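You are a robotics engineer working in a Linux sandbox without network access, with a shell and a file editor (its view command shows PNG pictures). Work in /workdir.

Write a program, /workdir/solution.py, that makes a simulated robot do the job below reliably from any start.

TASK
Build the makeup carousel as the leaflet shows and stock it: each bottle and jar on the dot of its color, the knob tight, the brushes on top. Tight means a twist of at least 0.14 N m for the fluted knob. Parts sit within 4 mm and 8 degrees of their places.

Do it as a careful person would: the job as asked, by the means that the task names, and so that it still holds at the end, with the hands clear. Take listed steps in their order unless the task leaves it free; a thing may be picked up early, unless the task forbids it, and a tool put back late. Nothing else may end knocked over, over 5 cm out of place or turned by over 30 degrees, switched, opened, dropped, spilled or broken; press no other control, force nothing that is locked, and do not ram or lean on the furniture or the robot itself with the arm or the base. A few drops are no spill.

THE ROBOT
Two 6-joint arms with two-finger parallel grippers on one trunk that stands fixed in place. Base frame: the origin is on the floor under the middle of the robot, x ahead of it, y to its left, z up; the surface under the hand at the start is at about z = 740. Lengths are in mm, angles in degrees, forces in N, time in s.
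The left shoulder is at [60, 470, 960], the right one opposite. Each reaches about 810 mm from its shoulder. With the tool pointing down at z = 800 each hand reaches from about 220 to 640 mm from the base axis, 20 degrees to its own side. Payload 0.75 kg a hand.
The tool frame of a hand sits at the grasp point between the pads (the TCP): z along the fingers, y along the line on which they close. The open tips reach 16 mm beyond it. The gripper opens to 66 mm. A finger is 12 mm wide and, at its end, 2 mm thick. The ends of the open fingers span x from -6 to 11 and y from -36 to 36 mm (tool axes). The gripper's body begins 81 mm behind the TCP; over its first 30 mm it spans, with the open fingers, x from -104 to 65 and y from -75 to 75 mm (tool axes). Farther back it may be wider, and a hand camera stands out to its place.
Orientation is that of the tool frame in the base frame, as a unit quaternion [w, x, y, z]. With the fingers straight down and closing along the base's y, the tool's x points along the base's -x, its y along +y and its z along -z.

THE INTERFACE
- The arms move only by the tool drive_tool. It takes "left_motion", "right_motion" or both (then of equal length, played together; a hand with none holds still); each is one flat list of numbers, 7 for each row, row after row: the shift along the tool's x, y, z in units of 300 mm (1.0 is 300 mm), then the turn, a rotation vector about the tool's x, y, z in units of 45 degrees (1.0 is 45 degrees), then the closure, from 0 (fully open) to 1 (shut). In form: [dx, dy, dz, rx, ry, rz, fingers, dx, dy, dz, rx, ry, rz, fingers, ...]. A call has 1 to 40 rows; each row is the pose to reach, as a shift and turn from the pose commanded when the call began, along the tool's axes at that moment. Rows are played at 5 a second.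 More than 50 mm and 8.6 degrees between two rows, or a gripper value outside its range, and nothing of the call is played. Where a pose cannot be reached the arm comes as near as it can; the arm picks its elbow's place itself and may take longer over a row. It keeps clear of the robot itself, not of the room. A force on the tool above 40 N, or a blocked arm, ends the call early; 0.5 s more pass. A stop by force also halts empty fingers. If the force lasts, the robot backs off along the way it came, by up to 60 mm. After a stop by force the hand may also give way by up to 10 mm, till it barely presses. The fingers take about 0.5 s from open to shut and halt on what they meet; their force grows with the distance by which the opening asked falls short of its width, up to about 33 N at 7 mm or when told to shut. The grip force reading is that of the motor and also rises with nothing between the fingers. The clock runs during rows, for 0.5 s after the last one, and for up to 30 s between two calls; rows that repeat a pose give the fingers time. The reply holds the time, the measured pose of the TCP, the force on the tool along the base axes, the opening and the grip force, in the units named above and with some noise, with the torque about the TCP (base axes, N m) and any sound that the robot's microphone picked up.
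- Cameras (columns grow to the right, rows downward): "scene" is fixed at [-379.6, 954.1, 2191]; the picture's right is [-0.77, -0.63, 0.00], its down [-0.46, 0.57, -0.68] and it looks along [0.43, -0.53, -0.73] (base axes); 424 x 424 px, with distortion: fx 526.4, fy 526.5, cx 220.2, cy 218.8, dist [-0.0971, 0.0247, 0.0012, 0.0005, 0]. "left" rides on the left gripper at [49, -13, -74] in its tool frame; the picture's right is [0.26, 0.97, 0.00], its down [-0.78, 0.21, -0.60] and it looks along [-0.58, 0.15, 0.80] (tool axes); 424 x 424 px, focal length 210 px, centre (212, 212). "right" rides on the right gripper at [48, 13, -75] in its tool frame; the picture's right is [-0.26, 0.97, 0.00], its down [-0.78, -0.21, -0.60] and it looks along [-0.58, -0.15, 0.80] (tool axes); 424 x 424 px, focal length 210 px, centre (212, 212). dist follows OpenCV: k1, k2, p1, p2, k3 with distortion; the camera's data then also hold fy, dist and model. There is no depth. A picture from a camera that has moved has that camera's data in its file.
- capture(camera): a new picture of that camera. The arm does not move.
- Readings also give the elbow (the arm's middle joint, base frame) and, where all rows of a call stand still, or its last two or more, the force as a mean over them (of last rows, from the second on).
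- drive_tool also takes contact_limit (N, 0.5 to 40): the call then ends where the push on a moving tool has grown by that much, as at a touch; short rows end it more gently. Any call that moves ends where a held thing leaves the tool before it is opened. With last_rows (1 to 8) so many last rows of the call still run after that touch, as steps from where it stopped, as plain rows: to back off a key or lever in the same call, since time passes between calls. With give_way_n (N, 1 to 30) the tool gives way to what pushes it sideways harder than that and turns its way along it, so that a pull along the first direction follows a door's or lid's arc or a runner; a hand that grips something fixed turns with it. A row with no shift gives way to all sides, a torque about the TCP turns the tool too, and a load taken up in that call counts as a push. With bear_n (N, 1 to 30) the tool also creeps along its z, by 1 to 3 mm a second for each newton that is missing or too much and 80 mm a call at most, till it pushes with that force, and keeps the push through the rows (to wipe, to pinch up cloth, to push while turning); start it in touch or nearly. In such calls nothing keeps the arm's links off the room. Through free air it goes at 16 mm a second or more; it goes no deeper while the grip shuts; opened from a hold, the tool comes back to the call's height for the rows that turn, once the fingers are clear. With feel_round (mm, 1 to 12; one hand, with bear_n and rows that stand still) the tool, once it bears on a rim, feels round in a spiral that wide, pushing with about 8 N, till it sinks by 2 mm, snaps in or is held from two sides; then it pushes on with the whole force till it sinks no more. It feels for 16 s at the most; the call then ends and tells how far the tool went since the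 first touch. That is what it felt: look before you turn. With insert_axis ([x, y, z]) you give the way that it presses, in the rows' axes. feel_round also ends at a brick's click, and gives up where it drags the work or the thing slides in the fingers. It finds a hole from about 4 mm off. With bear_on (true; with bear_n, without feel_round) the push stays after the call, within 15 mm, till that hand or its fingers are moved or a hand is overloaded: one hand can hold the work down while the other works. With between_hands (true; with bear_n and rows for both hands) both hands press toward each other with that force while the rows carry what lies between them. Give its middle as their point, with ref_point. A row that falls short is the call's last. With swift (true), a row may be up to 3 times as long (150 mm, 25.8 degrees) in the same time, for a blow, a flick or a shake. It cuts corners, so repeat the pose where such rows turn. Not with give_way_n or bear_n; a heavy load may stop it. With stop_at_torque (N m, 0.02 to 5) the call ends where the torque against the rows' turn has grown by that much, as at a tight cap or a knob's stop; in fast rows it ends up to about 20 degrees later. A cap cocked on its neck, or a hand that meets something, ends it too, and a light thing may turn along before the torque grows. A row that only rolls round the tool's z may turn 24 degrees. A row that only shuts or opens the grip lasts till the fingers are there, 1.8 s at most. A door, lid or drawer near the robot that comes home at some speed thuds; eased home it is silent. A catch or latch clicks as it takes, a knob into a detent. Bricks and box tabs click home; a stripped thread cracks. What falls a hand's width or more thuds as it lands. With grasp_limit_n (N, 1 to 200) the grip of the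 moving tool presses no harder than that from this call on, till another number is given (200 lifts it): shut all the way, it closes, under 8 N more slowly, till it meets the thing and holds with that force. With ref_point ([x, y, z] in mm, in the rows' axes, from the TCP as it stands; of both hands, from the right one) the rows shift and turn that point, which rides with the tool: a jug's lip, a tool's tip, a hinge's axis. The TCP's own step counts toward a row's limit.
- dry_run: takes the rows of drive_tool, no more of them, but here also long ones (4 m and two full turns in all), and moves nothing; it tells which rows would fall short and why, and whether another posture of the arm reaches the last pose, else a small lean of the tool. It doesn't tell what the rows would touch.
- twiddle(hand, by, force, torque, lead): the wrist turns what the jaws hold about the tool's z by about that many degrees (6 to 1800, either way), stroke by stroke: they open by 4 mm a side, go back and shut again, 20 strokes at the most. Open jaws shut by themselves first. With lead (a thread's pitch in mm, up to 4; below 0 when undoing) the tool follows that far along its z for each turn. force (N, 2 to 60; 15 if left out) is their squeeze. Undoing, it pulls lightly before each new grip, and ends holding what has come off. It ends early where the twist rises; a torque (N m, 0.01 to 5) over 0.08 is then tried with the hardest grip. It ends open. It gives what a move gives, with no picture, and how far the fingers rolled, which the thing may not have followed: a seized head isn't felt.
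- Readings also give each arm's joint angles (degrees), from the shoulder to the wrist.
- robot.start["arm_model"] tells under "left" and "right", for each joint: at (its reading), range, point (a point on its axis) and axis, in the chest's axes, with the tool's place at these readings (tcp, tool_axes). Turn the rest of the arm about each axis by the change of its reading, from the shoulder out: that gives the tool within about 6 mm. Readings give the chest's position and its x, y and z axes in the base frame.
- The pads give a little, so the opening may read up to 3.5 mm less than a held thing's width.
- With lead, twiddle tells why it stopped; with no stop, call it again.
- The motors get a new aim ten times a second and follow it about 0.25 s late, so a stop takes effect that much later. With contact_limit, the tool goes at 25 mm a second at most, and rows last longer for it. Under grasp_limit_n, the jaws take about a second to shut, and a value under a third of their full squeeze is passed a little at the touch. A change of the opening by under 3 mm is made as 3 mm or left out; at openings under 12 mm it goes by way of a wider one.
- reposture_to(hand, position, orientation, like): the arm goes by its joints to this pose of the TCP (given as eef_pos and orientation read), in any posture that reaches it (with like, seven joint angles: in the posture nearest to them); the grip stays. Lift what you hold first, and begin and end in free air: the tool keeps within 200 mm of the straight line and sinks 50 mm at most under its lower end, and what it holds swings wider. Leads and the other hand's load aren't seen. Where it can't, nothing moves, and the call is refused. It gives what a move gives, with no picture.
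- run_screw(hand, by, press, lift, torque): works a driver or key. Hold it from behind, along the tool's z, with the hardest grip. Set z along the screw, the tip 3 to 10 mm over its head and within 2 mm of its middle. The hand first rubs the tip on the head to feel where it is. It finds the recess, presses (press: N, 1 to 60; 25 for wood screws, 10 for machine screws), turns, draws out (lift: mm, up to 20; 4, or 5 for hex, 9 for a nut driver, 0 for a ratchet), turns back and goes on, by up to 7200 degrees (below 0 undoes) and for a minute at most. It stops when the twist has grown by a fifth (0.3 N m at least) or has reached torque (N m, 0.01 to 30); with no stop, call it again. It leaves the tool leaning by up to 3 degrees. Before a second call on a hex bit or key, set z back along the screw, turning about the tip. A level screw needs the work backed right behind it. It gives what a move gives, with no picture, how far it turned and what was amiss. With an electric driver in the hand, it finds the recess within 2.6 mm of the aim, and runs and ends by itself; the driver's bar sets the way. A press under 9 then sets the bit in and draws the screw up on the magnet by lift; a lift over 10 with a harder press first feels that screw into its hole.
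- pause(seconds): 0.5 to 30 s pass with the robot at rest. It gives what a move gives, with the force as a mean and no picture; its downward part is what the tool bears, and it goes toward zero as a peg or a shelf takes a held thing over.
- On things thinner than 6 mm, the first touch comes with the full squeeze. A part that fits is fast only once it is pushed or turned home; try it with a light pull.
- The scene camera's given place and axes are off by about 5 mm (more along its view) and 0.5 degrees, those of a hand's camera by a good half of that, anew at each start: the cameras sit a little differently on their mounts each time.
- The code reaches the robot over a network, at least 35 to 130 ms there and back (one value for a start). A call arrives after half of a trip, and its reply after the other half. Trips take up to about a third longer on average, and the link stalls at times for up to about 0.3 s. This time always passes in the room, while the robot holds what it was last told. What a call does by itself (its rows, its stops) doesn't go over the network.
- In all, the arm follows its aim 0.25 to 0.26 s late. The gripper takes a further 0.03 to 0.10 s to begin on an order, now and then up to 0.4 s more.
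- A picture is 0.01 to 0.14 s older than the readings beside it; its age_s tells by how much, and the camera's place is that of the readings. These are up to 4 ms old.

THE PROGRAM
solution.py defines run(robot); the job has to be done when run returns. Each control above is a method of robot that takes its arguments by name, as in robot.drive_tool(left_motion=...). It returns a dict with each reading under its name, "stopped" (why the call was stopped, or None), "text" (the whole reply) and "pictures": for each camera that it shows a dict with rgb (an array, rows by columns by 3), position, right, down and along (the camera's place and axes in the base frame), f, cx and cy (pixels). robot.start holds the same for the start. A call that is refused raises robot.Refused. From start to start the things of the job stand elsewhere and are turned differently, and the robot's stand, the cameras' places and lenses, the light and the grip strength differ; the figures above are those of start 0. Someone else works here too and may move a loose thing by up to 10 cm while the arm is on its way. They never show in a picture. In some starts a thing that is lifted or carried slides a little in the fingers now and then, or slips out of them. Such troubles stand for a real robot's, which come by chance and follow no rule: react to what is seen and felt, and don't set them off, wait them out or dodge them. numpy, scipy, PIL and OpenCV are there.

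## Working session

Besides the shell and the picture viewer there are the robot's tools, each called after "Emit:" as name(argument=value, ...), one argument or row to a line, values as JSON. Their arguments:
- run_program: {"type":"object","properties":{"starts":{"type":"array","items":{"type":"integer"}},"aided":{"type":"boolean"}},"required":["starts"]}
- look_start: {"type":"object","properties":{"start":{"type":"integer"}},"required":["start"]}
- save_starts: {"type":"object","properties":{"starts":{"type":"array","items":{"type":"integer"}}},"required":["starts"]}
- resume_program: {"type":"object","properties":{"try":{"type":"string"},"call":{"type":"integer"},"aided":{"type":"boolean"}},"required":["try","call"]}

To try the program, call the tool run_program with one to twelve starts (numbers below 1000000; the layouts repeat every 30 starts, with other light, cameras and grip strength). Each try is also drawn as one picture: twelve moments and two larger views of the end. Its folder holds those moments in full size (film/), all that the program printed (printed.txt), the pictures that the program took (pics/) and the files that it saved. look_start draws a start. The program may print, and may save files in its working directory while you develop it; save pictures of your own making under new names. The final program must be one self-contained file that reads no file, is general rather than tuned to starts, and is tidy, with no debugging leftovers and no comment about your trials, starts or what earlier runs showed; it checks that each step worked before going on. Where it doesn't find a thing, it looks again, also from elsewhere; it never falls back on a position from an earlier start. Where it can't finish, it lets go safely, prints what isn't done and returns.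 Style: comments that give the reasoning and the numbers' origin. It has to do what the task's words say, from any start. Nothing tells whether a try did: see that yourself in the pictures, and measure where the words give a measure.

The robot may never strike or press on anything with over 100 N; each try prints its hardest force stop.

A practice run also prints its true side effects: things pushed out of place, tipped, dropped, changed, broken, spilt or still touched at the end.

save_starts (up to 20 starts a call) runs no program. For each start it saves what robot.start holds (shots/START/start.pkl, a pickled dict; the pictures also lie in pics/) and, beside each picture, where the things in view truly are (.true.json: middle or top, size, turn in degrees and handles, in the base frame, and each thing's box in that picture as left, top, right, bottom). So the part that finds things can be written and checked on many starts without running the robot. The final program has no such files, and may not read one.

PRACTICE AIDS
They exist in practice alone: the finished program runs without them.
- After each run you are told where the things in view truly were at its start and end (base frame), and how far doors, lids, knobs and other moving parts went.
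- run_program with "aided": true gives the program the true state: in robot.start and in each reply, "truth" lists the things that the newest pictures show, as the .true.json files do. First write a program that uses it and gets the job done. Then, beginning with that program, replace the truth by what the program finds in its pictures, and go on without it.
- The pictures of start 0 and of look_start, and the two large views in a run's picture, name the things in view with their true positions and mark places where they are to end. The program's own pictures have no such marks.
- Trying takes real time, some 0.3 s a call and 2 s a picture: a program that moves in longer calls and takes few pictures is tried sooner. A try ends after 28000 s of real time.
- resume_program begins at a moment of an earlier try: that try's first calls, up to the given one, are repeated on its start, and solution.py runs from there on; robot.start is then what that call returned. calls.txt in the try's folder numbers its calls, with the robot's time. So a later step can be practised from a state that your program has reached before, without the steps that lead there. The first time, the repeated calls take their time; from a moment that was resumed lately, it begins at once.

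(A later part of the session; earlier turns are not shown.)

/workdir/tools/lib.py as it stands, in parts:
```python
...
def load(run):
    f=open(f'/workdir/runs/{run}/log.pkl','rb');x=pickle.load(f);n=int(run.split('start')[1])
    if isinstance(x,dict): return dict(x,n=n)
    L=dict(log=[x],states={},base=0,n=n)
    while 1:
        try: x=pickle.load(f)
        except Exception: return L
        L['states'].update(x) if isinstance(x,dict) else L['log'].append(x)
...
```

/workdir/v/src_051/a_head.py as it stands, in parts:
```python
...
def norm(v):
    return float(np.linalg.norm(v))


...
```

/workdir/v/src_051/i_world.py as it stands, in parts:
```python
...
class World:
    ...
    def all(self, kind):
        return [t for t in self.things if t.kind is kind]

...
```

Emit:
run_program(
  starts=[130,131,132,133,134,135,136,137,138,139],
  aided=false,
)

```text
start 130: the program ran to its end; ended at 1745 s after 1032 calls; force stops 0; side effects: none; picture: runs/051_start130/film.png
truly, at the start (base frame, mm): carousel foot middle [517.0, 90.0, 766.0], turned -175.0 degrees; glide ring middle [363.0, -23.0, 746.0], turned 119.0 degrees; big turntable middle [456.0, 349.0, 759.0], turned 97.0 degrees; nail lacquer middle [273.0, 182.0, 777.0], turned -114.0 degrees; nail lacquer middle [369.0, -101.0, 777.0], turned 18.0 degrees; balm jar middle [253.0, 58.0, 760.0], turned -140.0 degrees; balm jar middle [410.0, -286.0, 760.0], turned -32.0 degrees; foundation bottle middle [437.0, -187.0, 781.0], turned 179.0 degrees; foundation bottle middle [261.0, -216.0, 781.0], turned -110.0 degrees; perfume bottle middle [363.0, -196.0, 779.0], turned -145.0 degrees; grooved column middle [351.0, 175.0, 801.0], turned -35.0 degrees; divider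 middle [512.0, -291.0, 794.0], turned 33.0 degrees; divider middle [527.0, -314.0, 794.0], turned -147.0 degrees; divider middle [542.0, -338.0, 794.0], turned 33.0 degrees; divider middle [557.0, -361.0, 794.0], turned -147.0 degrees; top deck middle [620.0, -131.0, 750.0], turned 174.0 degrees
truly, at the end (base frame, mm): big turntable middle [341.0, -35.0, 785.0], turned -24.0 degrees; nail lacquer middle [344.0, -116.0, 808.0], turned 149.0 degrees; nail lacquer middle [391.0, -98.0, 808.0], turned 5.0 degrees; balm jar middle [403.0, 16.0, 791.0], turned 78.0 degrees; foundation bottle middle [338.0, 47.0, 812.0], turned 156.0 degrees; foundation bottle middle [289.0, 28.0, 812.0], turned 155.0 degrees; perfume bottle middle [268.0, -63.0, 810.0], turned 155.0 degrees; divider middle [315.0, -91.0, 821.0], turned -115.0 degrees; divider middle [366.0, 21.0, 821.0], turned 66.0 degrees; divider middle [284.0, -9.0, 821.0], turned 156.0 degrees; top deck middle [341.0, -34.0, 883.0], turned 158.0 degrees; kabuki brush middle [295.0, -54.0, 914.0], turned 139.0 degrees; kabuki brush middle [322.0, 11.0, 914.0], turned 46.0 degrees; kabuki brush middle [385.0, -16.0, 914.0], turned 29.0 degrees; kabuki brush middle [360.0, -79.0, 914.0], turned 114.0 degrees; fluted knob middle [341.0, -35.0, 897.0], turned -168.0 degrees
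Try 1 with the foot: the foot has not come along.
The carousel is built and stocked.

start 131: the program ran to its end; ended at 2001 s after 1081 calls; force stops 0; side effects: none; picture: runs/051_start131/film.png
truly, at the start (base frame, mm): carousel foot middle [465.0, 92.0, 766.0], turned 1.0 degrees; glide ring middle [325.0, 12.0, 746.0], turned -89.0 degrees; big turntable middle [447.0, 436.0, 759.0], turned -2.0 degrees; nail lacquer middle [383.0, -132.0, 777.0], turned -101.0 degrees; nail lacquer middle [296.0, -333.0, 777.0], turned 22.0 degrees; balm jar middle [394.0, 235.0, 760.0], turned 18.0 degrees; balm jar middle [399.0, -200.0, 760.0], turned -50.0 degrees; foundation bottle middle [290.0, -225.0, 781.0], turned 56.0 degrees; foundation bottle middle [312.0, 201.0, 781.0], turned 48.0 degrees; perfume bottle middle [424.0, -344.0, 779.0], turned -175.0 degrees; grooved column middle [326.0, 277.0, 801.0], turned -81.0 degrees; divider middle [556.0, -232.0, 794.0], turned -21.0 degrees; divider middle [546.0, -258.0, 794.0], turned 159.0 degrees; divider middle [536.0, -284.0, 794.0], turned -21.0 degrees; divider middle [526.0, -310.0, 794.0], turned 159.0 degrees; top deck middle [522.0, -101.0, 750.0], turned -81.0 degrees
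truly, at the end (base frame, mm): big turntable middle [306.0, 5.0, 785.0], turned -109.0 degrees; nail lacquer middle [226.0, -6.0, 808.0], turned 165.0 degrees; nail lacquer middle [248.0, -51.0, 808.0], turned -59.0 degrees; balm jar middle [317.0, -75.0, 791.0], turned 162.0 degrees; foundation bottle middle [387.0, 16.0, 812.0], turned -19.0 degrees; foundation bottle middle [365.0, 62.0, 812.0], turned -20.0 degrees; perfume bottle middle [271.0, 75.0, 810.0], turned -108.0 degrees; grooved column middle [306.0, 5.0, 832.0], turned 159.0 degrees; divider middle [365.0, -15.0, 821.0], turned -19.0 degrees; divider middle [285.0, -53.0, 821.0], turned -109.0 degrees; divider middle [326.0, 62.0, 821.0], turned 71.0 degrees; divider middle [249.0, 26.0, 821.0], turned 161.0 degrees; top deck middle [306.0, 5.0, 883.0], turned 67.0 degrees; kabuki brush middle [324.0, -40.0, 914.0], turned -132.0 degrees; kabuki brush middle [260.0, -13.0, 914.0], turned 152.0 degrees; kabuki brush middle [289.0, 50.0, 914.0], turned -112.0 degrees
Try 1 with the deck: the deck slipped out of the fingers.
Try 2 with the deck: the right hand has come down on something.
Try 3 with the deck: the deck does not lie in the fingers as it should.
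Try 4 with the deck: the deck is not where it was.
The carousel is built and stocked.

start 132: the program ran to its end; ended at 1693 s after 986 calls; force stops 0; side effects: none; picture: runs/051_start132/film.png
truly, at the start (base frame, mm): carousel foot middle [418.0, 81.0, 766.0], turned -77.0 degrees; glide ring middle [241.0, -57.0, 746.0], turned 91.0 degrees; big turntable middle [473.0, 314.0, 759.0], turned -91.0 degrees; nail lacquer middle [335.0, -270.0, 777.0], turned -92.0 degrees; nail lacquer middle [379.0, -110.0, 777.0], turned 126.0 degrees; balm jar middle [340.0, -200.0, 760.0], turned -35.0 degrees; balm jar middle [344.0, -403.0, 760.0], turned -79.0 degrees; foundation bottle middle [460.0, -389.0, 781.0], turned 40.0 degrees; foundation bottle middle [463.0, -65.0, 781.0], turned -151.0 degrees; perfume bottle middle [406.0, -487.0, 779.0], turned -91.0 degrees; grooved column middle [272.0, 49.0, 801.0], turned -74.0 degrees; divider middle [578.0, -319.0, 794.0], turned 28.0 degrees; divider middle [591.0, -344.0, 794.0], turned -152.0 degrees; divider middle [604.0, -368.0, 794.0], turned 28.0 degrees; divider middle [617.0, -393.0, 794.0], turned -152.0 degrees; top deck middle [603.0, -155.0, 750.0], turned 166.0 degrees
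truly, at the end (base frame, mm): big turntable middle [319.0, -11.0, 785.0], turned 65.0 degrees; nail lacquer middle [383.0, 39.0, 808.0], turned 38.0 degrees; balm jar middle [318.0, 70.0, 791.0], turned 75.0 degrees; balm jar middle [269.0, 53.0, 791.0], turned -88.0 degrees; foundation bottle middle [238.0, -13.0, 812.0], turned 66.0 degrees; foundation bottle middle [256.0, -61.0, 812.0], turned -115.0 degrees; divider middle [346.0, 45.0, 821.0], turned 65.0 degrees; divider middle [264.0, 15.0, 821.0], turned 155.0 degrees; top deck middle [319.0, -11.0, 883.0], turned 152.0 degrees; kabuki brush middle [333.0, -58.0, 914.0], turned 129.0 degrees; kabuki brush middle [305.0, 36.0, 914.0], turned 144.0 degrees; kabuki brush middle [366.0, 3.0, 914.0], turned 117.0 degrees; kabuki brush middle [273.0, -25.0, 914.0], turned -55.0 degrees; fluted knob middle [319.0, -11.0, 897.0], turned 178.0 degrees
The carousel is built and stocked.

start 133: the program ran to its end; ended at 1699 s after 1011 calls; force stops 0; side effects: none; picture: runs/051_start133/film.png
truly, at the start (base frame, mm): carousel foot middle [449.0, 133.0, 766.0], turned -83.0 degrees; glide ring middle [334.0, -60.0, 746.0], turned 169.0 degrees; big turntable middle [446.0, 420.0, 759.0], turned -70.0 degrees; nail lacquer middle [250.0, 78.0, 777.0], turned -159.0 degrees; nail lacquer middle [270.0, -253.0, 777.0], turned -65.0 degrees; balm jar middle [633.0, 98.0, 760.0], turned -68.0 degrees; balm jar middle [379.0, -140.0, 760.0], turned -100.0 degrees; foundation bottle middle [398.0, -311.0, 781.0], turned -172.0 degrees; foundation bottle middle [309.0, 65.0, 781.0], turned 124.0 degrees; perfume bottle middle [401.0, -205.0, 779.0], turned -60.0 degrees; grooved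 column middle [254.0, 271.0, 801.0], turned -81.0 degrees; divider middle [572.0, -234.0, 794.0], turned -18.0 degrees; divider middle [564.0, -261.0, 794.0], turned 162.0 degrees; divider middle [555.0, -287.0, 794.0], turned -18.0 degrees; divider middle [546.0, -314.0, 794.0], turned 162.0 degrees; top deck middle [538.0, -80.0, 750.0], turned -33.0 degrees
truly, at the end (base frame, mm): big turntable middle [344.0, -44.0, 785.0], turned 156.0 degrees; nail lacquer middle [340.0, 37.0, 808.0], turned 94.0 degrees; nail lacquer middle [293.0, 19.0, 808.0], turned 172.0 degrees; balm jar middle [264.0, -48.0, 791.0], turned -169.0 degrees; balm jar middle [282.0, -95.0, 791.0], turned -99.0 degrees; foundation bottle middle [349.0, -125.0, 812.0], turned -21.0 degrees; perfume bottle middle [416.0, -14.0, 810.0], turned -22.0 degrees; grooved column middle [345.0, -44.0, 832.0], turned -114.0 degrees; divider middle [369.0, 12.0, 821.0], turned 67.0 degrees; divider middle [289.0, -19.0, 821.0], turned 157.0 degrees; divider middle [320.0, -99.0, 821.0], turned -113.0 degrees; top deck middle [345.0, -44.0, 883.0], turned -113.0 degrees; kabuki brush middle [327.0, 1.0, 914.0], turned -81.0 degrees; kabuki brush middle [390.0, -25.0, 914.0], turned 113.0 degrees; kabuki brush middle [363.0, -88.0, 914.0], turned -14.0 degrees; kabuki brush middle [300.0, -62.0, 914.0], turned 140.0 degrees
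Try 1 with the knob: the knob slipped out of the fingers.
The carousel is built and stocked.

start 134: the program ran to its end; ended at 1718 s after 1019 calls; force stops 0; side effects: none; picture: runs/051_start134/film.png
truly, at the start (base frame, mm): carousel foot middle [499.0, 75.0, 766.0], turned -90.0 degrees; glide ring middle [326.0, -133.0, 746.0], turned -25.0 degrees; big turntable middle [463.0, 308.0, 759.0], turned 180.0 degrees; nail lacquer middle [291.0, -57.0, 777.0], turned -76.0 degrees; nail lacquer middle [561.0, -400.0, 777.0], turned 132.0 degrees; balm jar middle [642.0, 75.0, 760.0], turned 108.0 degrees; balm jar middle [405.0, -262.0, 760.0], turned 99.0 degrees; foundation bottle middle [331.0, -380.0, 781.0], turned 163.0 degrees; foundation bottle middle [308.0, 44.0, 781.0], turned 161.0 degrees; perfume bottle middle [313.0, -281.0, 779.0], turned 172.0 degrees; grooved column middle [417.0, 485.0, 801.0], turned -7.0 degrees; divider middle [545.0, -253.0, 794.0], turned 1.0 degrees; divider middle [545.0, -281.0, 794.0], turned -179.0 degrees; divider middle [546.0, -309.0, 794.0], turned 1.0 degrees; divider middle [546.0, -337.0, 794.0], turned -179.0 degrees; top deck middle [584.0, -115.0, 750.0], turned 145.0 degrees
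truly, at the end (base frame, mm): big turntable middle [341.0, -32.0, 785.0], turned -113.0 degrees; nail lacquer middle [260.0, -37.0, 808.0], turned -130.0 degrees; nail lacquer middle [279.0, -84.0, 808.0], turned 36.0 degrees; balm jar middle [346.0, -113.0, 791.0], turned 124.0 degrees; balm jar middle [393.0, -93.0, 791.0], turned 43.0 degrees; foundation bottle middle [421.0, -27.0, 812.0], turned -113.0 degrees; foundation bottle middle [403.0, 21.0, 812.0], turned 68.0 degrees; perfume bottle middle [312.0, 40.0, 810.0], turned -112.0 degrees; divider middle [366.0, 25.0, 821.0], turned 67.0 degrees; divider middle [286.0, -8.0, 821.0], turned 157.0 degrees; divider middle [398.0, -57.0, 821.0], turned -23.0 degrees; divider middle [317.0, -87.0, 821.0], turned -113.0 degrees; top deck middle [341.0, -32.0, 883.0], turned 155.0 degrees; kabuki brush middle [295.0, -49.0, 914.0], turned 90.0 degrees; kabuki brush middle [324.0, 15.0, 914.0], turned -155.0 degrees; kabuki brush middle [387.0, -15.0, 914.0], turned -20.0 degrees
The carousel is built and stocked.

start 135: the program ran to its end; ended at 1728 s after 986 calls; force stops 0; side effects: none; picture: runs/051_start135/film.png
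truly, at the start (base frame, mm): carousel foot middle [498.0, 78.0, 766.0], turned -93.0 degrees; glide ring middle [565.0, -169.0, 746.0], turned 25.0 degrees; big turntable middle [448.0, 323.0, 759.0], turned -72.0 degrees; nail lacquer middle [290.0, -178.0, 777.0], turned -43.0 degrees; nail lacquer middle [415.0, -428.0, 777.0], turned -47.0 degrees; balm jar middle [415.0, -494.0, 760.0], turned -20.0 degrees; balm jar middle [331.0, -331.0, 760.0], turned 26.0 degrees; foundation bottle middle [328.0, -402.0, 781.0], turned 44.0 degrees; foundation bottle middle [395.0, -350.0, 781.0], turned 36.0 degrees; perfume bottle middle [316.0, 90.0, 779.0], turned 156.0 degrees; grooved column middle [275.0, 164.0, 801.0], turned -67.0 degrees; divider middle [608.0, -299.0, 794.0], turned -18.0 degrees; divider middle [600.0, -325.0, 794.0], turned 162.0 degrees; divider middle [591.0, -352.0, 794.0], turned -18.0 degrees; divider middle [583.0, -379.0, 794.0], turned 162.0 degrees; top deck middle [431.0, -159.0, 750.0], turned 96.0 degrees
truly, at the end (base frame, mm): big turntable middle [307.0, 5.0, 785.0], turned -21.0 degrees; nail lacquer middle [316.0, -76.0, 808.0], turned -78.0 degrees; balm jar middle [367.0, 60.0, 791.0], turned 155.0 degrees; foundation bottle middle [298.0, 85.0, 812.0], turned 160.0 degrees; foundation bottle middle [252.0, 65.0, 812.0], turned -19.0 degrees; perfume bottle middle [237.0, -29.0, 810.0], turned 160.0 degrees; divider middle [328.0, 61.0, 821.0], turned 70.0 degrees; divider middle [285.0, -52.0, 821.0], turned -110.0 degrees; top deck middle [307.0, 5.0, 883.0], turned 155.0 degrees; kabuki brush middle [262.0, -12.0, 914.0], turned 92.0 degrees; kabuki brush middle [291.0, 51.0, 914.0], turned -22.0 degrees; kabuki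 brush middle [352.0, 21.0, 914.0], turned -25.0 degrees; kabuki brush middle [324.0, -41.0, 914.0], turned 96.0 degrees; fluted knob middle [307.0, 5.0, 897.0], turned 127.0 degrees
Try 1 with the turntable: the turntable is not where it was.
Try 1 with the divider: the divider slipped out of the fingers.
The carousel is built and stocked.

start 136: the program ran to its end; ended at 1737 s after 985 calls; force stops 0; side effects: none; picture: runs/051_start136/film.png
truly, at the start (base frame, mm): carousel foot middle [495.0, 176.0, 766.0], turned -86.0 degrees; glide ring middle [385.0, -61.0, 746.0], turned -95.0 degrees; big turntable middle [450.0, 412.0, 759.0], turned -163.0 degrees; nail lacquer middle [386.0, -238.0, 777.0], turned 141.0 degrees; nail lacquer middle [381.0, -171.0, 777.0], turned -21.0 degrees; balm jar middle [327.0, 123.0, 760.0], turned -56.0 degrees; balm jar middle [463.0, -68.0, 760.0], turned 125.0 degrees; foundation bottle middle [263.0, 102.0, 781.0], turned 62.0 degrees; foundation bottle middle [446.0, -155.0, 781.0], turned 104.0 degrees; perfume bottle middle [385.0, -366.0, 779.0], turned -44.0 degrees; grooved column middle [353.0, 202.0, 801.0], turned 179.0 degrees; divider middle [534.0, -252.0, 794.0], turned -34.0 degrees; divider middle [519.0, -275.0, 794.0], turned 146.0 degrees; divider middle [503.0, -298.0, 794.0], turned -34.0 degrees; divider middle [488.0, -321.0, 794.0], turned 146.0 degrees; top deck middle [629.0, -20.0, 750.0], turned -130.0 degrees
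truly, at the end (base frame, mm): big turntable middle [363.0, -15.0, 785.0], turned 67.0 degrees; nail lacquer middle [425.0, 38.0, 808.0], turned -79.0 degrees; balm jar middle [357.0, 66.0, 791.0], turned -44.0 degrees; balm jar middle [310.0, 46.0, 791.0], turned 17.0 degrees; foundation bottle middle [282.0, -21.0, 812.0], turned 68.0 degrees; foundation bottle middle [301.0, -67.0, 812.0], turned 157.0 degrees; divider middle [339.0, -71.0, 821.0], turned -112.0 degrees; divider middle [387.0, 42.0, 821.0], turned 68.0 degrees; divider middle [306.0, 9.0, 821.0], turned 158.0 degrees; top deck middle [362.0, -15.0, 883.0], turned -26.0 degrees; kabuki brush middle [409.0, 1.0, 914.0], turned 121.0 degrees; kabuki brush middle [347.0, 31.0, 914.0], turned -91.0 degrees; kabuki brush middle [316.0, -31.0, 914.0], turned 84.0 degrees; kabuki brush middle [378.0, -61.0, 914.0], turned -67.0 degrees; fluted knob middle [363.0, -15.0, 897.0], turned -134.0 degrees; divider holder middle [511.0, -286.0, 750.0], turned -34.0 degrees
Try 1 with the yellow jar: the yellow jar is not where it was.
The carousel is built and stocked.

start 137: the program ran to its end; ended at 1620 s after 933 calls; force stops 0; side effects: none; picture: runs/051_start137/film.png
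truly, at the start (base frame, mm): carousel foot middle [396.0, 140.0, 766.0], turned -90.0 degrees; glide ring middle [218.0, 62.0, 746.0], turned -37.0 degrees; big turntable middle [404.0, 535.0, 759.0], turned -92.0 degrees; nail lacquer middle [290.0, -18.0, 777.0], turned -6.0 degrees; nail lacquer middle [463.0, -379.0, 777.0], turned -112.0 degrees; balm jar middle [226.0, -202.0, 760.0], turned 91.0 degrees; balm jar middle [203.0, -333.0, 760.0], turned -45.0 degrees; foundation bottle middle [261.0, -106.0, 781.0], turned -138.0 degrees; foundation bottle middle [297.0, 254.0, 781.0], turned 155.0 degrees; perfume bottle middle [364.0, -366.0, 779.0], turned -112.0 degrees; grooved column middle [205.0, 214.0, 801.0], turned 87.0 degrees; divider middle [448.0, -201.0, 794.0], turned 4.0 degrees; divider middle [450.0, -229.0, 794.0], turned -176.0 degrees; divider middle [452.0, -257.0, 794.0], turned 4.0 degrees; divider middle [454.0, -285.0, 794.0], turned -176.0 degrees; top deck middle [483.0, -57.0, 750.0], turned 131.0 degrees
truly, at the end (base frame, mm): big turntable middle [327.0, -21.0, 785.0], turned -25.0 degrees; nail lacquer middle [329.0, -102.0, 808.0], turned -43.0 degrees; balm jar middle [391.0, 30.0, 791.0], turned -128.0 degrees; foundation bottle middle [277.0, 43.0, 812.0], turned 155.0 degrees; foundation bottle middle [326.0, 61.0, 812.0], turned 65.0 degrees; perfume bottle middle [255.0, -48.0, 810.0], turned -25.0 degrees; divider middle [353.0, 34.0, 821.0], turned 65.0 degrees; divider middle [272.0, 6.0, 821.0], turned 154.0 degrees; divider middle [301.0, -76.0, 821.0], turned -115.0 degrees; top deck middle [327.0, -21.0, 883.0], turned 157.0 degrees; kabuki brush middle [310.0, 25.0, 914.0], turned 36.0 degrees; kabuki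 brush middle [345.0, -66.0, 914.0], turned -169.0 degrees; kabuki brush middle [373.0, -3.0, 914.0], turned -38.0 degrees; kabuki brush middle [282.0, -38.0, 914.0], turned 152.0 degrees; fluted knob middle [327.0, -21.0, 897.0], turned -132.0 degrees; divider holder middle [451.0, -243.0, 750.0], turned 4.0 degrees
The carousel is built and stocked.

start 138: the program ran to its end; ended at 1709 s after 967 calls; force stops 0; side effects: none; picture: runs/051_start138/film.png
truly, at the start (base frame, mm): carousel foot middle [491.0, 51.0, 766.0], turned -93.0 degrees; glide ring middle [422.0, -166.0, 746.0], turned 29.0 degrees; big turntable middle [475.0, 293.0, 759.0], turned -159.0 degrees; nail lacquer middle [566.0, -441.0, 777.0], turned 13.0 degrees; nail lacquer middle [625.0, -389.0, 777.0], turned -2.0 degrees; balm jar middle [478.0, -83.0, 760.0], turned 156.0 degrees; balm jar middle [311.0, 2.0, 760.0], turned 153.0 degrees; foundation bottle middle [394.0, -269.0, 781.0], turned 35.0 degrees; foundation bottle middle [306.0, -259.0, 781.0], turned 132.0 degrees; perfume bottle middle [612.0, -306.0, 779.0], turned -158.0 degrees; grooved column middle [267.0, 158.0, 801.0], turned 174.0 degrees; divider middle [491.0, -303.0, 794.0], turned 0.0 degrees; divider middle [491.0, -331.0, 794.0], turned -180.0 degrees; divider middle [491.0, -359.0, 794.0], turned 0.0 degrees; divider middle [491.0, -387.0, 794.0], turned -180.0 degrees; top deck middle [622.0, -162.0, 750.0], turned 52.0 degrees
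truly, at the end (base frame, mm): big turntable middle [340.0, -12.0, 785.0], turned 160.0 degrees; nail lacquer middle [331.0, 68.0, 808.0], turned 20.0 degrees; nail lacquer middle [285.0, 47.0, 808.0], turned 63.0 degrees; balm jar middle [259.0, -21.0, 791.0], turned -58.0 degrees; balm jar middle [281.0, -68.0, 791.0], turned 9.0 degrees; foundation bottle middle [349.0, -93.0, 812.0], turned 159.0 degrees; foundation bottle middle [395.0, -72.0, 812.0], turned -110.0 degrees; perfume bottle middle [410.0, 21.0, 810.0], turned 161.0 degrees; divider middle [362.0, 46.0, 821.0], turned 70.0 degrees; divider middle [283.0, 9.0, 821.0], turned 160.0 degrees; divider middle [318.0, -70.0, 821.0], turned -110.0 degrees; top deck middle [340.0, -12.0, 883.0], turned 158.0 degrees; kabuki brush middle [359.0, -56.0, 914.0], turned 95.0 degrees; kabuki brush middle [386.0, 7.0, 914.0], turned -39.0 degrees; kabuki brush middle [296.0, -31.0, 914.0], turned 77.0 degrees; kabuki brush middle [321.0, 34.0, 914.0], turned 99.0 degrees
The carousel is built and stocked.

start 139: the program ran to its end; ended at 1822 s after 1057 calls; force stops 0; side effects: none; picture: runs/051_start139/film.png
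truly, at the start (base frame, mm): carousel foot middle [538.0, 103.0, 766.0], turned -65.0 degrees; glide ring middle [318.0, -80.0, 746.0], turned -74.0 degrees; big turntable middle [516.0, 376.0, 759.0], turned -75.0 degrees; nail lacquer middle [335.0, -413.0, 777.0], turned 112.0 degrees; nail lacquer middle [397.0, -163.0, 777.0], turned -99.0 degrees; balm jar middle [359.0, 61.0, 760.0], turned 71.0 degrees; balm jar middle [302.0, -177.0, 760.0], turned -115.0 degrees; foundation bottle middle [355.0, -296.0, 781.0], turned -9.0 degrees; foundation bottle middle [383.0, 171.0, 781.0], turned 133.0 degrees; perfume bottle middle [499.0, -341.0, 779.0], turned -10.0 degrees; grooved column middle [311.0, 304.0, 801.0], turned 18.0 degrees; divider middle [634.0, -278.0, 794.0], turned -19.0 degrees; divider middle [625.0, -304.0, 794.0], turned 161.0 degrees; divider middle [616.0, -331.0, 794.0], turned -19.0 degrees; divider middle [607.0, -357.0, 794.0], turned 161.0 degrees; top deck middle [605.0, -116.0, 750.0], turned 86.0 degrees
truly, at the end (base frame, mm): big turntable middle [317.0, -14.0, 785.0], turned 64.0 degrees; nail lacquer middle [399.0, -12.0, 808.0], turned 57.0 degrees; nail lacquer middle [382.0, 36.0, 808.0], turned -140.0 degrees; balm jar middle [316.0, 68.0, 791.0], turned 122.0 degrees; balm jar middle [268.0, 51.0, 791.0], turned -154.0 degrees; foundation bottle middle [237.0, -15.0, 812.0], turned -25.0 degrees; foundation bottle middle [253.0, -63.0, 812.0], turned 65.0 degrees; perfume bottle middle [345.0, -86.0, 810.0], turned 64.0 degrees; divider middle [344.0, 41.0, 821.0], turned 65.0 degrees; divider middle [262.0, 13.0, 821.0], turned 154.0 degrees; divider middle [291.0, -69.0, 821.0], turned -116.0 degrees; top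 deck middle [318.0, -13.0, 883.0], turned 66.0 degrees; kabuki brush middle [300.0, 33.0, 914.0], turned -109.0 degrees; kabuki brush middle [272.0, -31.0, 914.0], turned 108.0 degrees; kabuki brush middle [335.0, -58.0, 914.0], turned -53.0 degrees; kabuki brush middle [364.0, 4.0, 914.0], turned 74.0 degrees
Try 1 with the foot: the foot is not where it was.
Try 2 with the foot: the foot is not where it was.
Try 1 with the divider: the divider slipped out of the fingers.
Try 2 with the divider: the divider sticks.
The carousel is built and stocked.
```

```bash
cd /workdir; ls runs/051_start130 runs/051_start130/film; python3 -c "
from PIL import Image
import glob
for f in sorted(glob.glob('runs/051_start130/film/*'))+['runs/051_start130/film.png']: print(f,Image.open(f).size)"; cat runs/051_start130/printed.txt; tail -5 runs/051_start130/calls.txt | cut -c1-200
```

```text
runs/051_start130:
calls.txt
film
film.png
pics
printed.txt
solution.py

runs/051_start130/film:
00_0s.png
01_37s.png
02_96s.png
03_182s.png
04_289s.png
05_402s.png
06_613s.png
07_839s.png
08_1036s.png
09_1214s.png
10_1497s.png
11_1745s.png
runs/051_start130/film/00_0s.png (640, 400)
runs/051_start130/film/01_37s.png (640, 400)
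runs/051_start130/film/02_96s.png (640, 400)
runs/051_start130/film/03_182s.png (640, 400)
runs/051_start130/film/04_289s.png (640, 400)
runs/051_start130/film/05_402s.png (640, 400)
runs/051_start130/film/06_613s.png (640, 400)
runs/051_start130/film/07_839s.png (640, 400)
runs/051_start130/film/08_1036s.png (640, 400)
runs/051_start130/film/09_1214s.png (640, 400)
runs/051_start130/film/10_1497s.png (640, 400)
runs/051_start130/film/11_1745s.png (640, 400)
runs/051_start130/film.png (1280, 1000)
Try 1 with the foot: the foot has not come along.
The carousel is built and stocked.
1028 1737.5 s drive_tool
1029 1737.5 s capture
1030 1737.6 s capture
1031 1742.3 s drive_tool
1032 1744.7 s drive_tool
```

View /workdir/runs/051_start131/film.png

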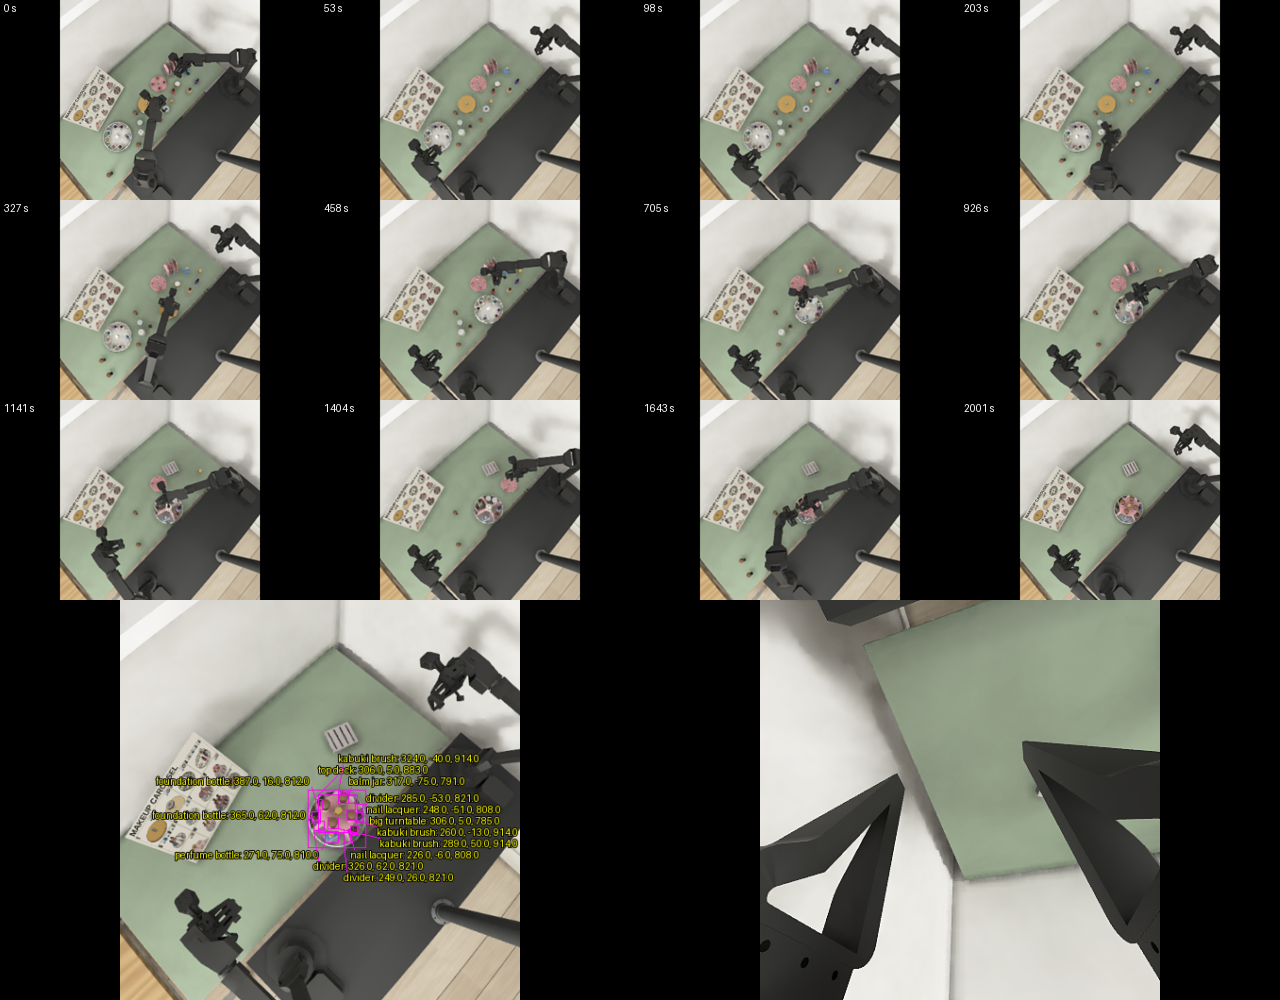

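```bash
cd /workdir; ls runs/051_start130/pics | wc -l; ls runs/051_start130/pics | tail -8; cat > v/end.py <<'E'
import sys,glob,json,numpy as np,cv2
run=sys.argv[1];starts=sys.argv[2:]
tiles=[]
for s in starts:
    d=f'/workdir/runs/{run}_start{s}'
    f=sorted(glob.glob(d+'/film/11_*.png'))[0];a=cv2.imread(f)[:,120:520]
    p=sorted(glob.glob(d+'/pics/*.png'),key=lambda f:int(f.split('/')[-1].split('_')[0]))
    p=[x for x in p if 'scene' not in x]
    b=cv2.resize(cv2.imread(p[-1]),(400,400))
    cv2.putText(a,s,(5,25),0,.8,(0,0,255),2)
    tiles.append(np.vstack([a,b]))
cv2.imwrite('/workdir/v/a.png',np.hstack(tiles[:5]));cv2.imwrite('/workdir/v/b.png',np.hstack(tiles[5:]))
E
python3 v/end.py 051 130 131 132 133 134 135 136 137 138 139
```

```text
402
980_left.json
980_left.png
983_left.json
983_left.png
988_left.json
988_left.png
990_left.json
990_left.png
```

View /workdir/v/a.png

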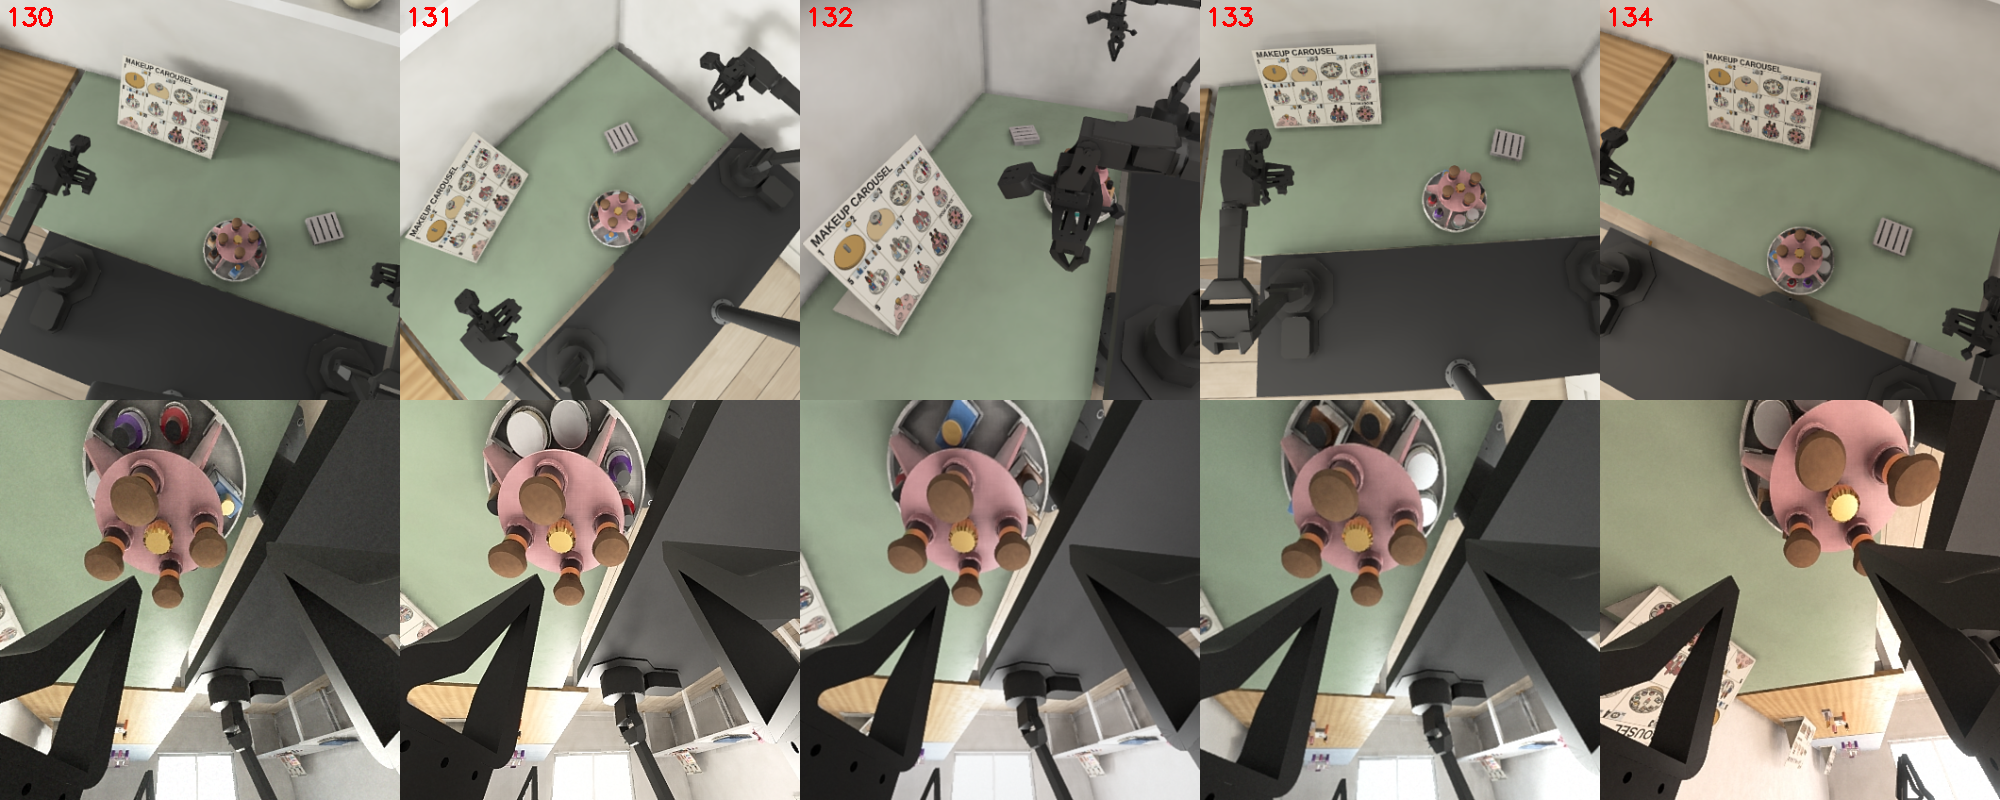

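View /workdir/v/b.png

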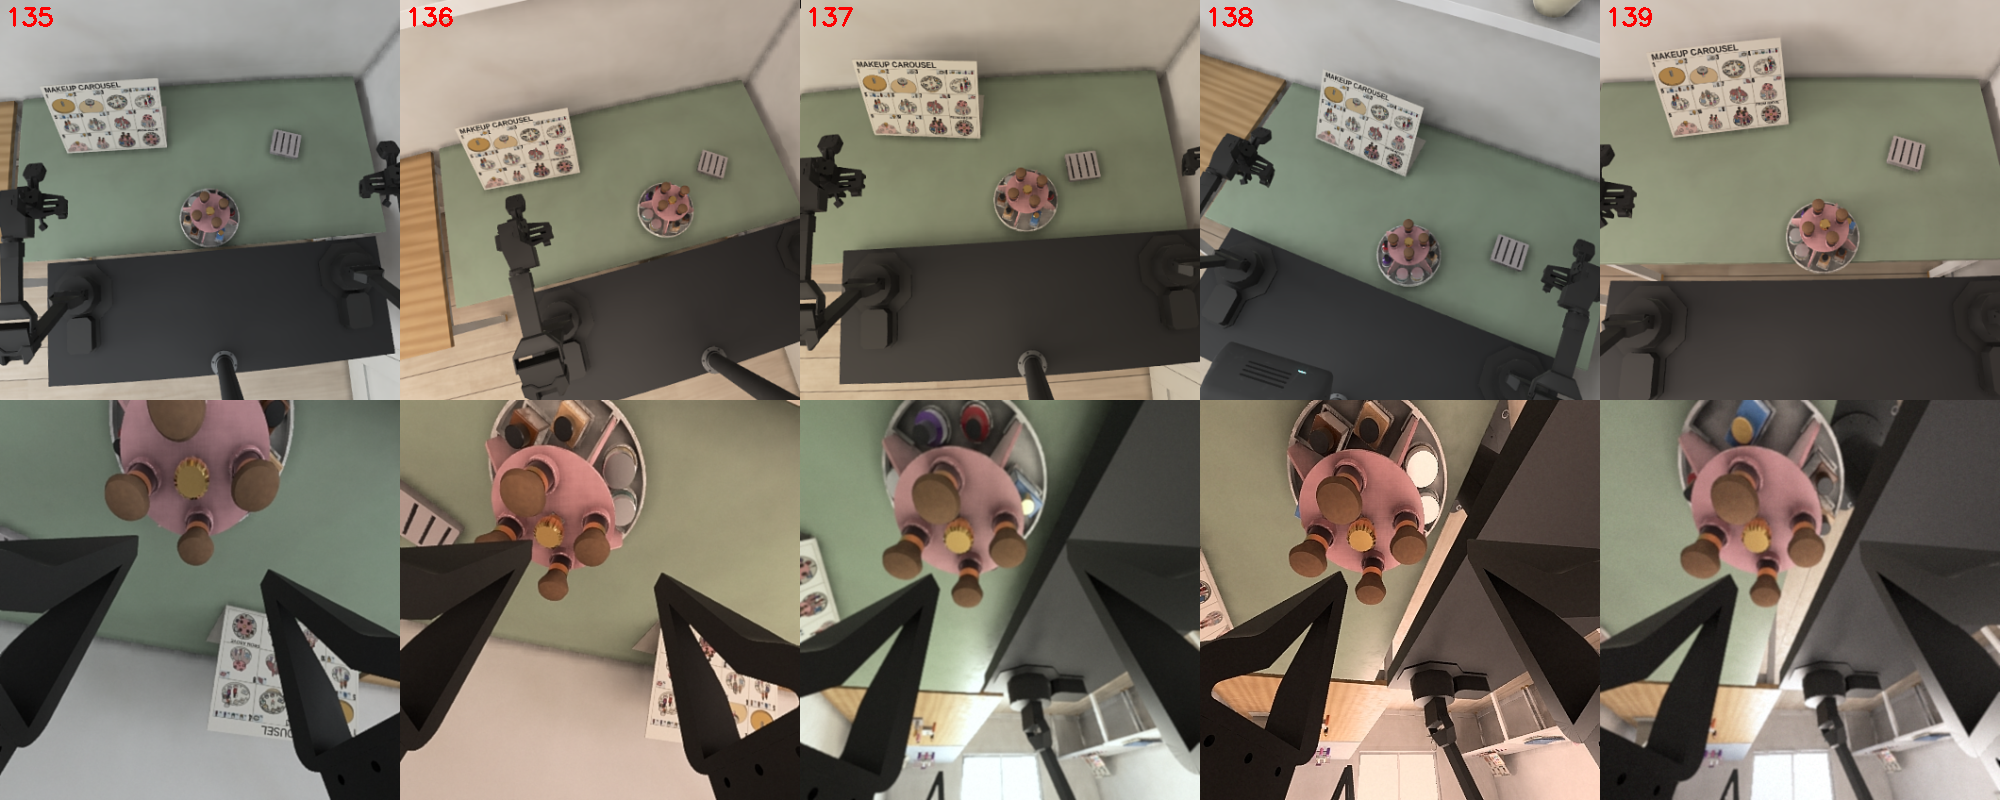

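```bash
cd /workdir; cat runs/051_start130/pics/980_left.json; cat > v/col.py <<'E'
import sys,glob,json,numpy as np,cv2
C={130:(341,-35),131:(306,5),132:(319,-11),133:(344,-44),134:(341,-32),135:(307,5),136:(363,-15),137:(327,-21),138:(340,-12),139:(317,-14)}
def rect(f,c,z,n=330,R=150):
    j=json.load(open(f[:-3]+'json'));im=cv2.imread(f)
    v,u=np.mgrid[:n,:n];P=np.dstack([c[0]+R-2*R*v/n,c[1]+R-2*R*u/n,np.full((n,n),z)])-j['position']
    d=P@j['along'];U=j['cx']+j['f']*(P@j['right'])/d;V=j['cy']+j['f']*(P@j['down'])/d
    o=cv2.remap(im,U.astype('f4'),V.astype('f4'),cv2.INTER_CUBIC)
    return (255*(o/255)**.75).astype('u1')
rows=[]
for s,c in C.items():
    fs=sorted((f for f in glob.glob(f'/workdir/runs/051_start{s}/pics/*.png') if 'scene' not in f),key=lambda f:int(f.split('/')[-1].split('_')[0]))
    N=[int(f.split('/')[-1].split('_')[0]) for f in fs];S=[f.split('_')[-1][0] for f in fs]
    J=[json.load(open(f[:-3]+'json')) for f in fs];D=[np.linalg.norm(np.subtract(j['position'],(*c,766))) for j in J]
    g=next(i for i in range(20,len(fs)) if ''.join(S[i:i+4])=='llrr' and all(205<d<290 for d in D[i:i+4]) and all(N[k+1]-N[k]>1 for k in range(i,i+3)))
    p=next(i for i in range(g+20,len(fs)) if S[i]!=S[i+1] and N[i+1]-N[i]==1)
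    near=[i for i in range(g,p) if np.hypot(*(np.array(J[i]['position'][:2])-c))<130]
    print(s,N[g],N[p],[N[i] for i in near[-8:]])
    t=[rect(fs[g+3],c,772),rect(fs[near[-1]],c,790),rect(fs[near[-5]],c,790),rect(fs[p],c,790)]
    cv2.putText(t[0],str(s),(5,25),0,.8,(0,0,255),2)
    rows.append(np.vstack(t))
cv2.imwrite('/workdir/v/a.png',np.hstack(rows[:5]));cv2.imwrite('/workdir/v/b.png',np.hstack(rows[5:]))
E
python3 v/col.py
```

```text
{"position": [314.7, -11.7, 994.7], "right": [0.6402, 0.7395, -0.2081], "down": [0.499, -0.1944, 0.8445], "along": [0.5841, -0.6445, -0.4935], "f": 210.2, "cx": 212.0, "cy": 212.0, "age_s": 0.115}130 289 551 [495, 498, 501, 507, 518, 524, 529, 532]
131 227 490 [433, 438, 441, 444, 458, 461, 466, 469]
132 228 491 [375, 378, 417, 419, 455, 462, 467, 470]
133 230 508 [453, 458, 461, 464, 477, 481, 486, 489]
134 240 499 [441, 447, 450, 453, 466, 472, 477, 480]
135 223 505 [424, 430, 433, 436, 454, 458, 463, 466]
136 273 528 [470, 476, 479, 482, 497, 500, 505, 508]
137 226 479 [420, 424, 427, 430, 447, 452, 458, 461]
138 214 479 [421, 427, 430, 433, 450, 453, 458, 461]
139 252 510 [449, 454, 457, 460, 474, 480, 484, 487]
```

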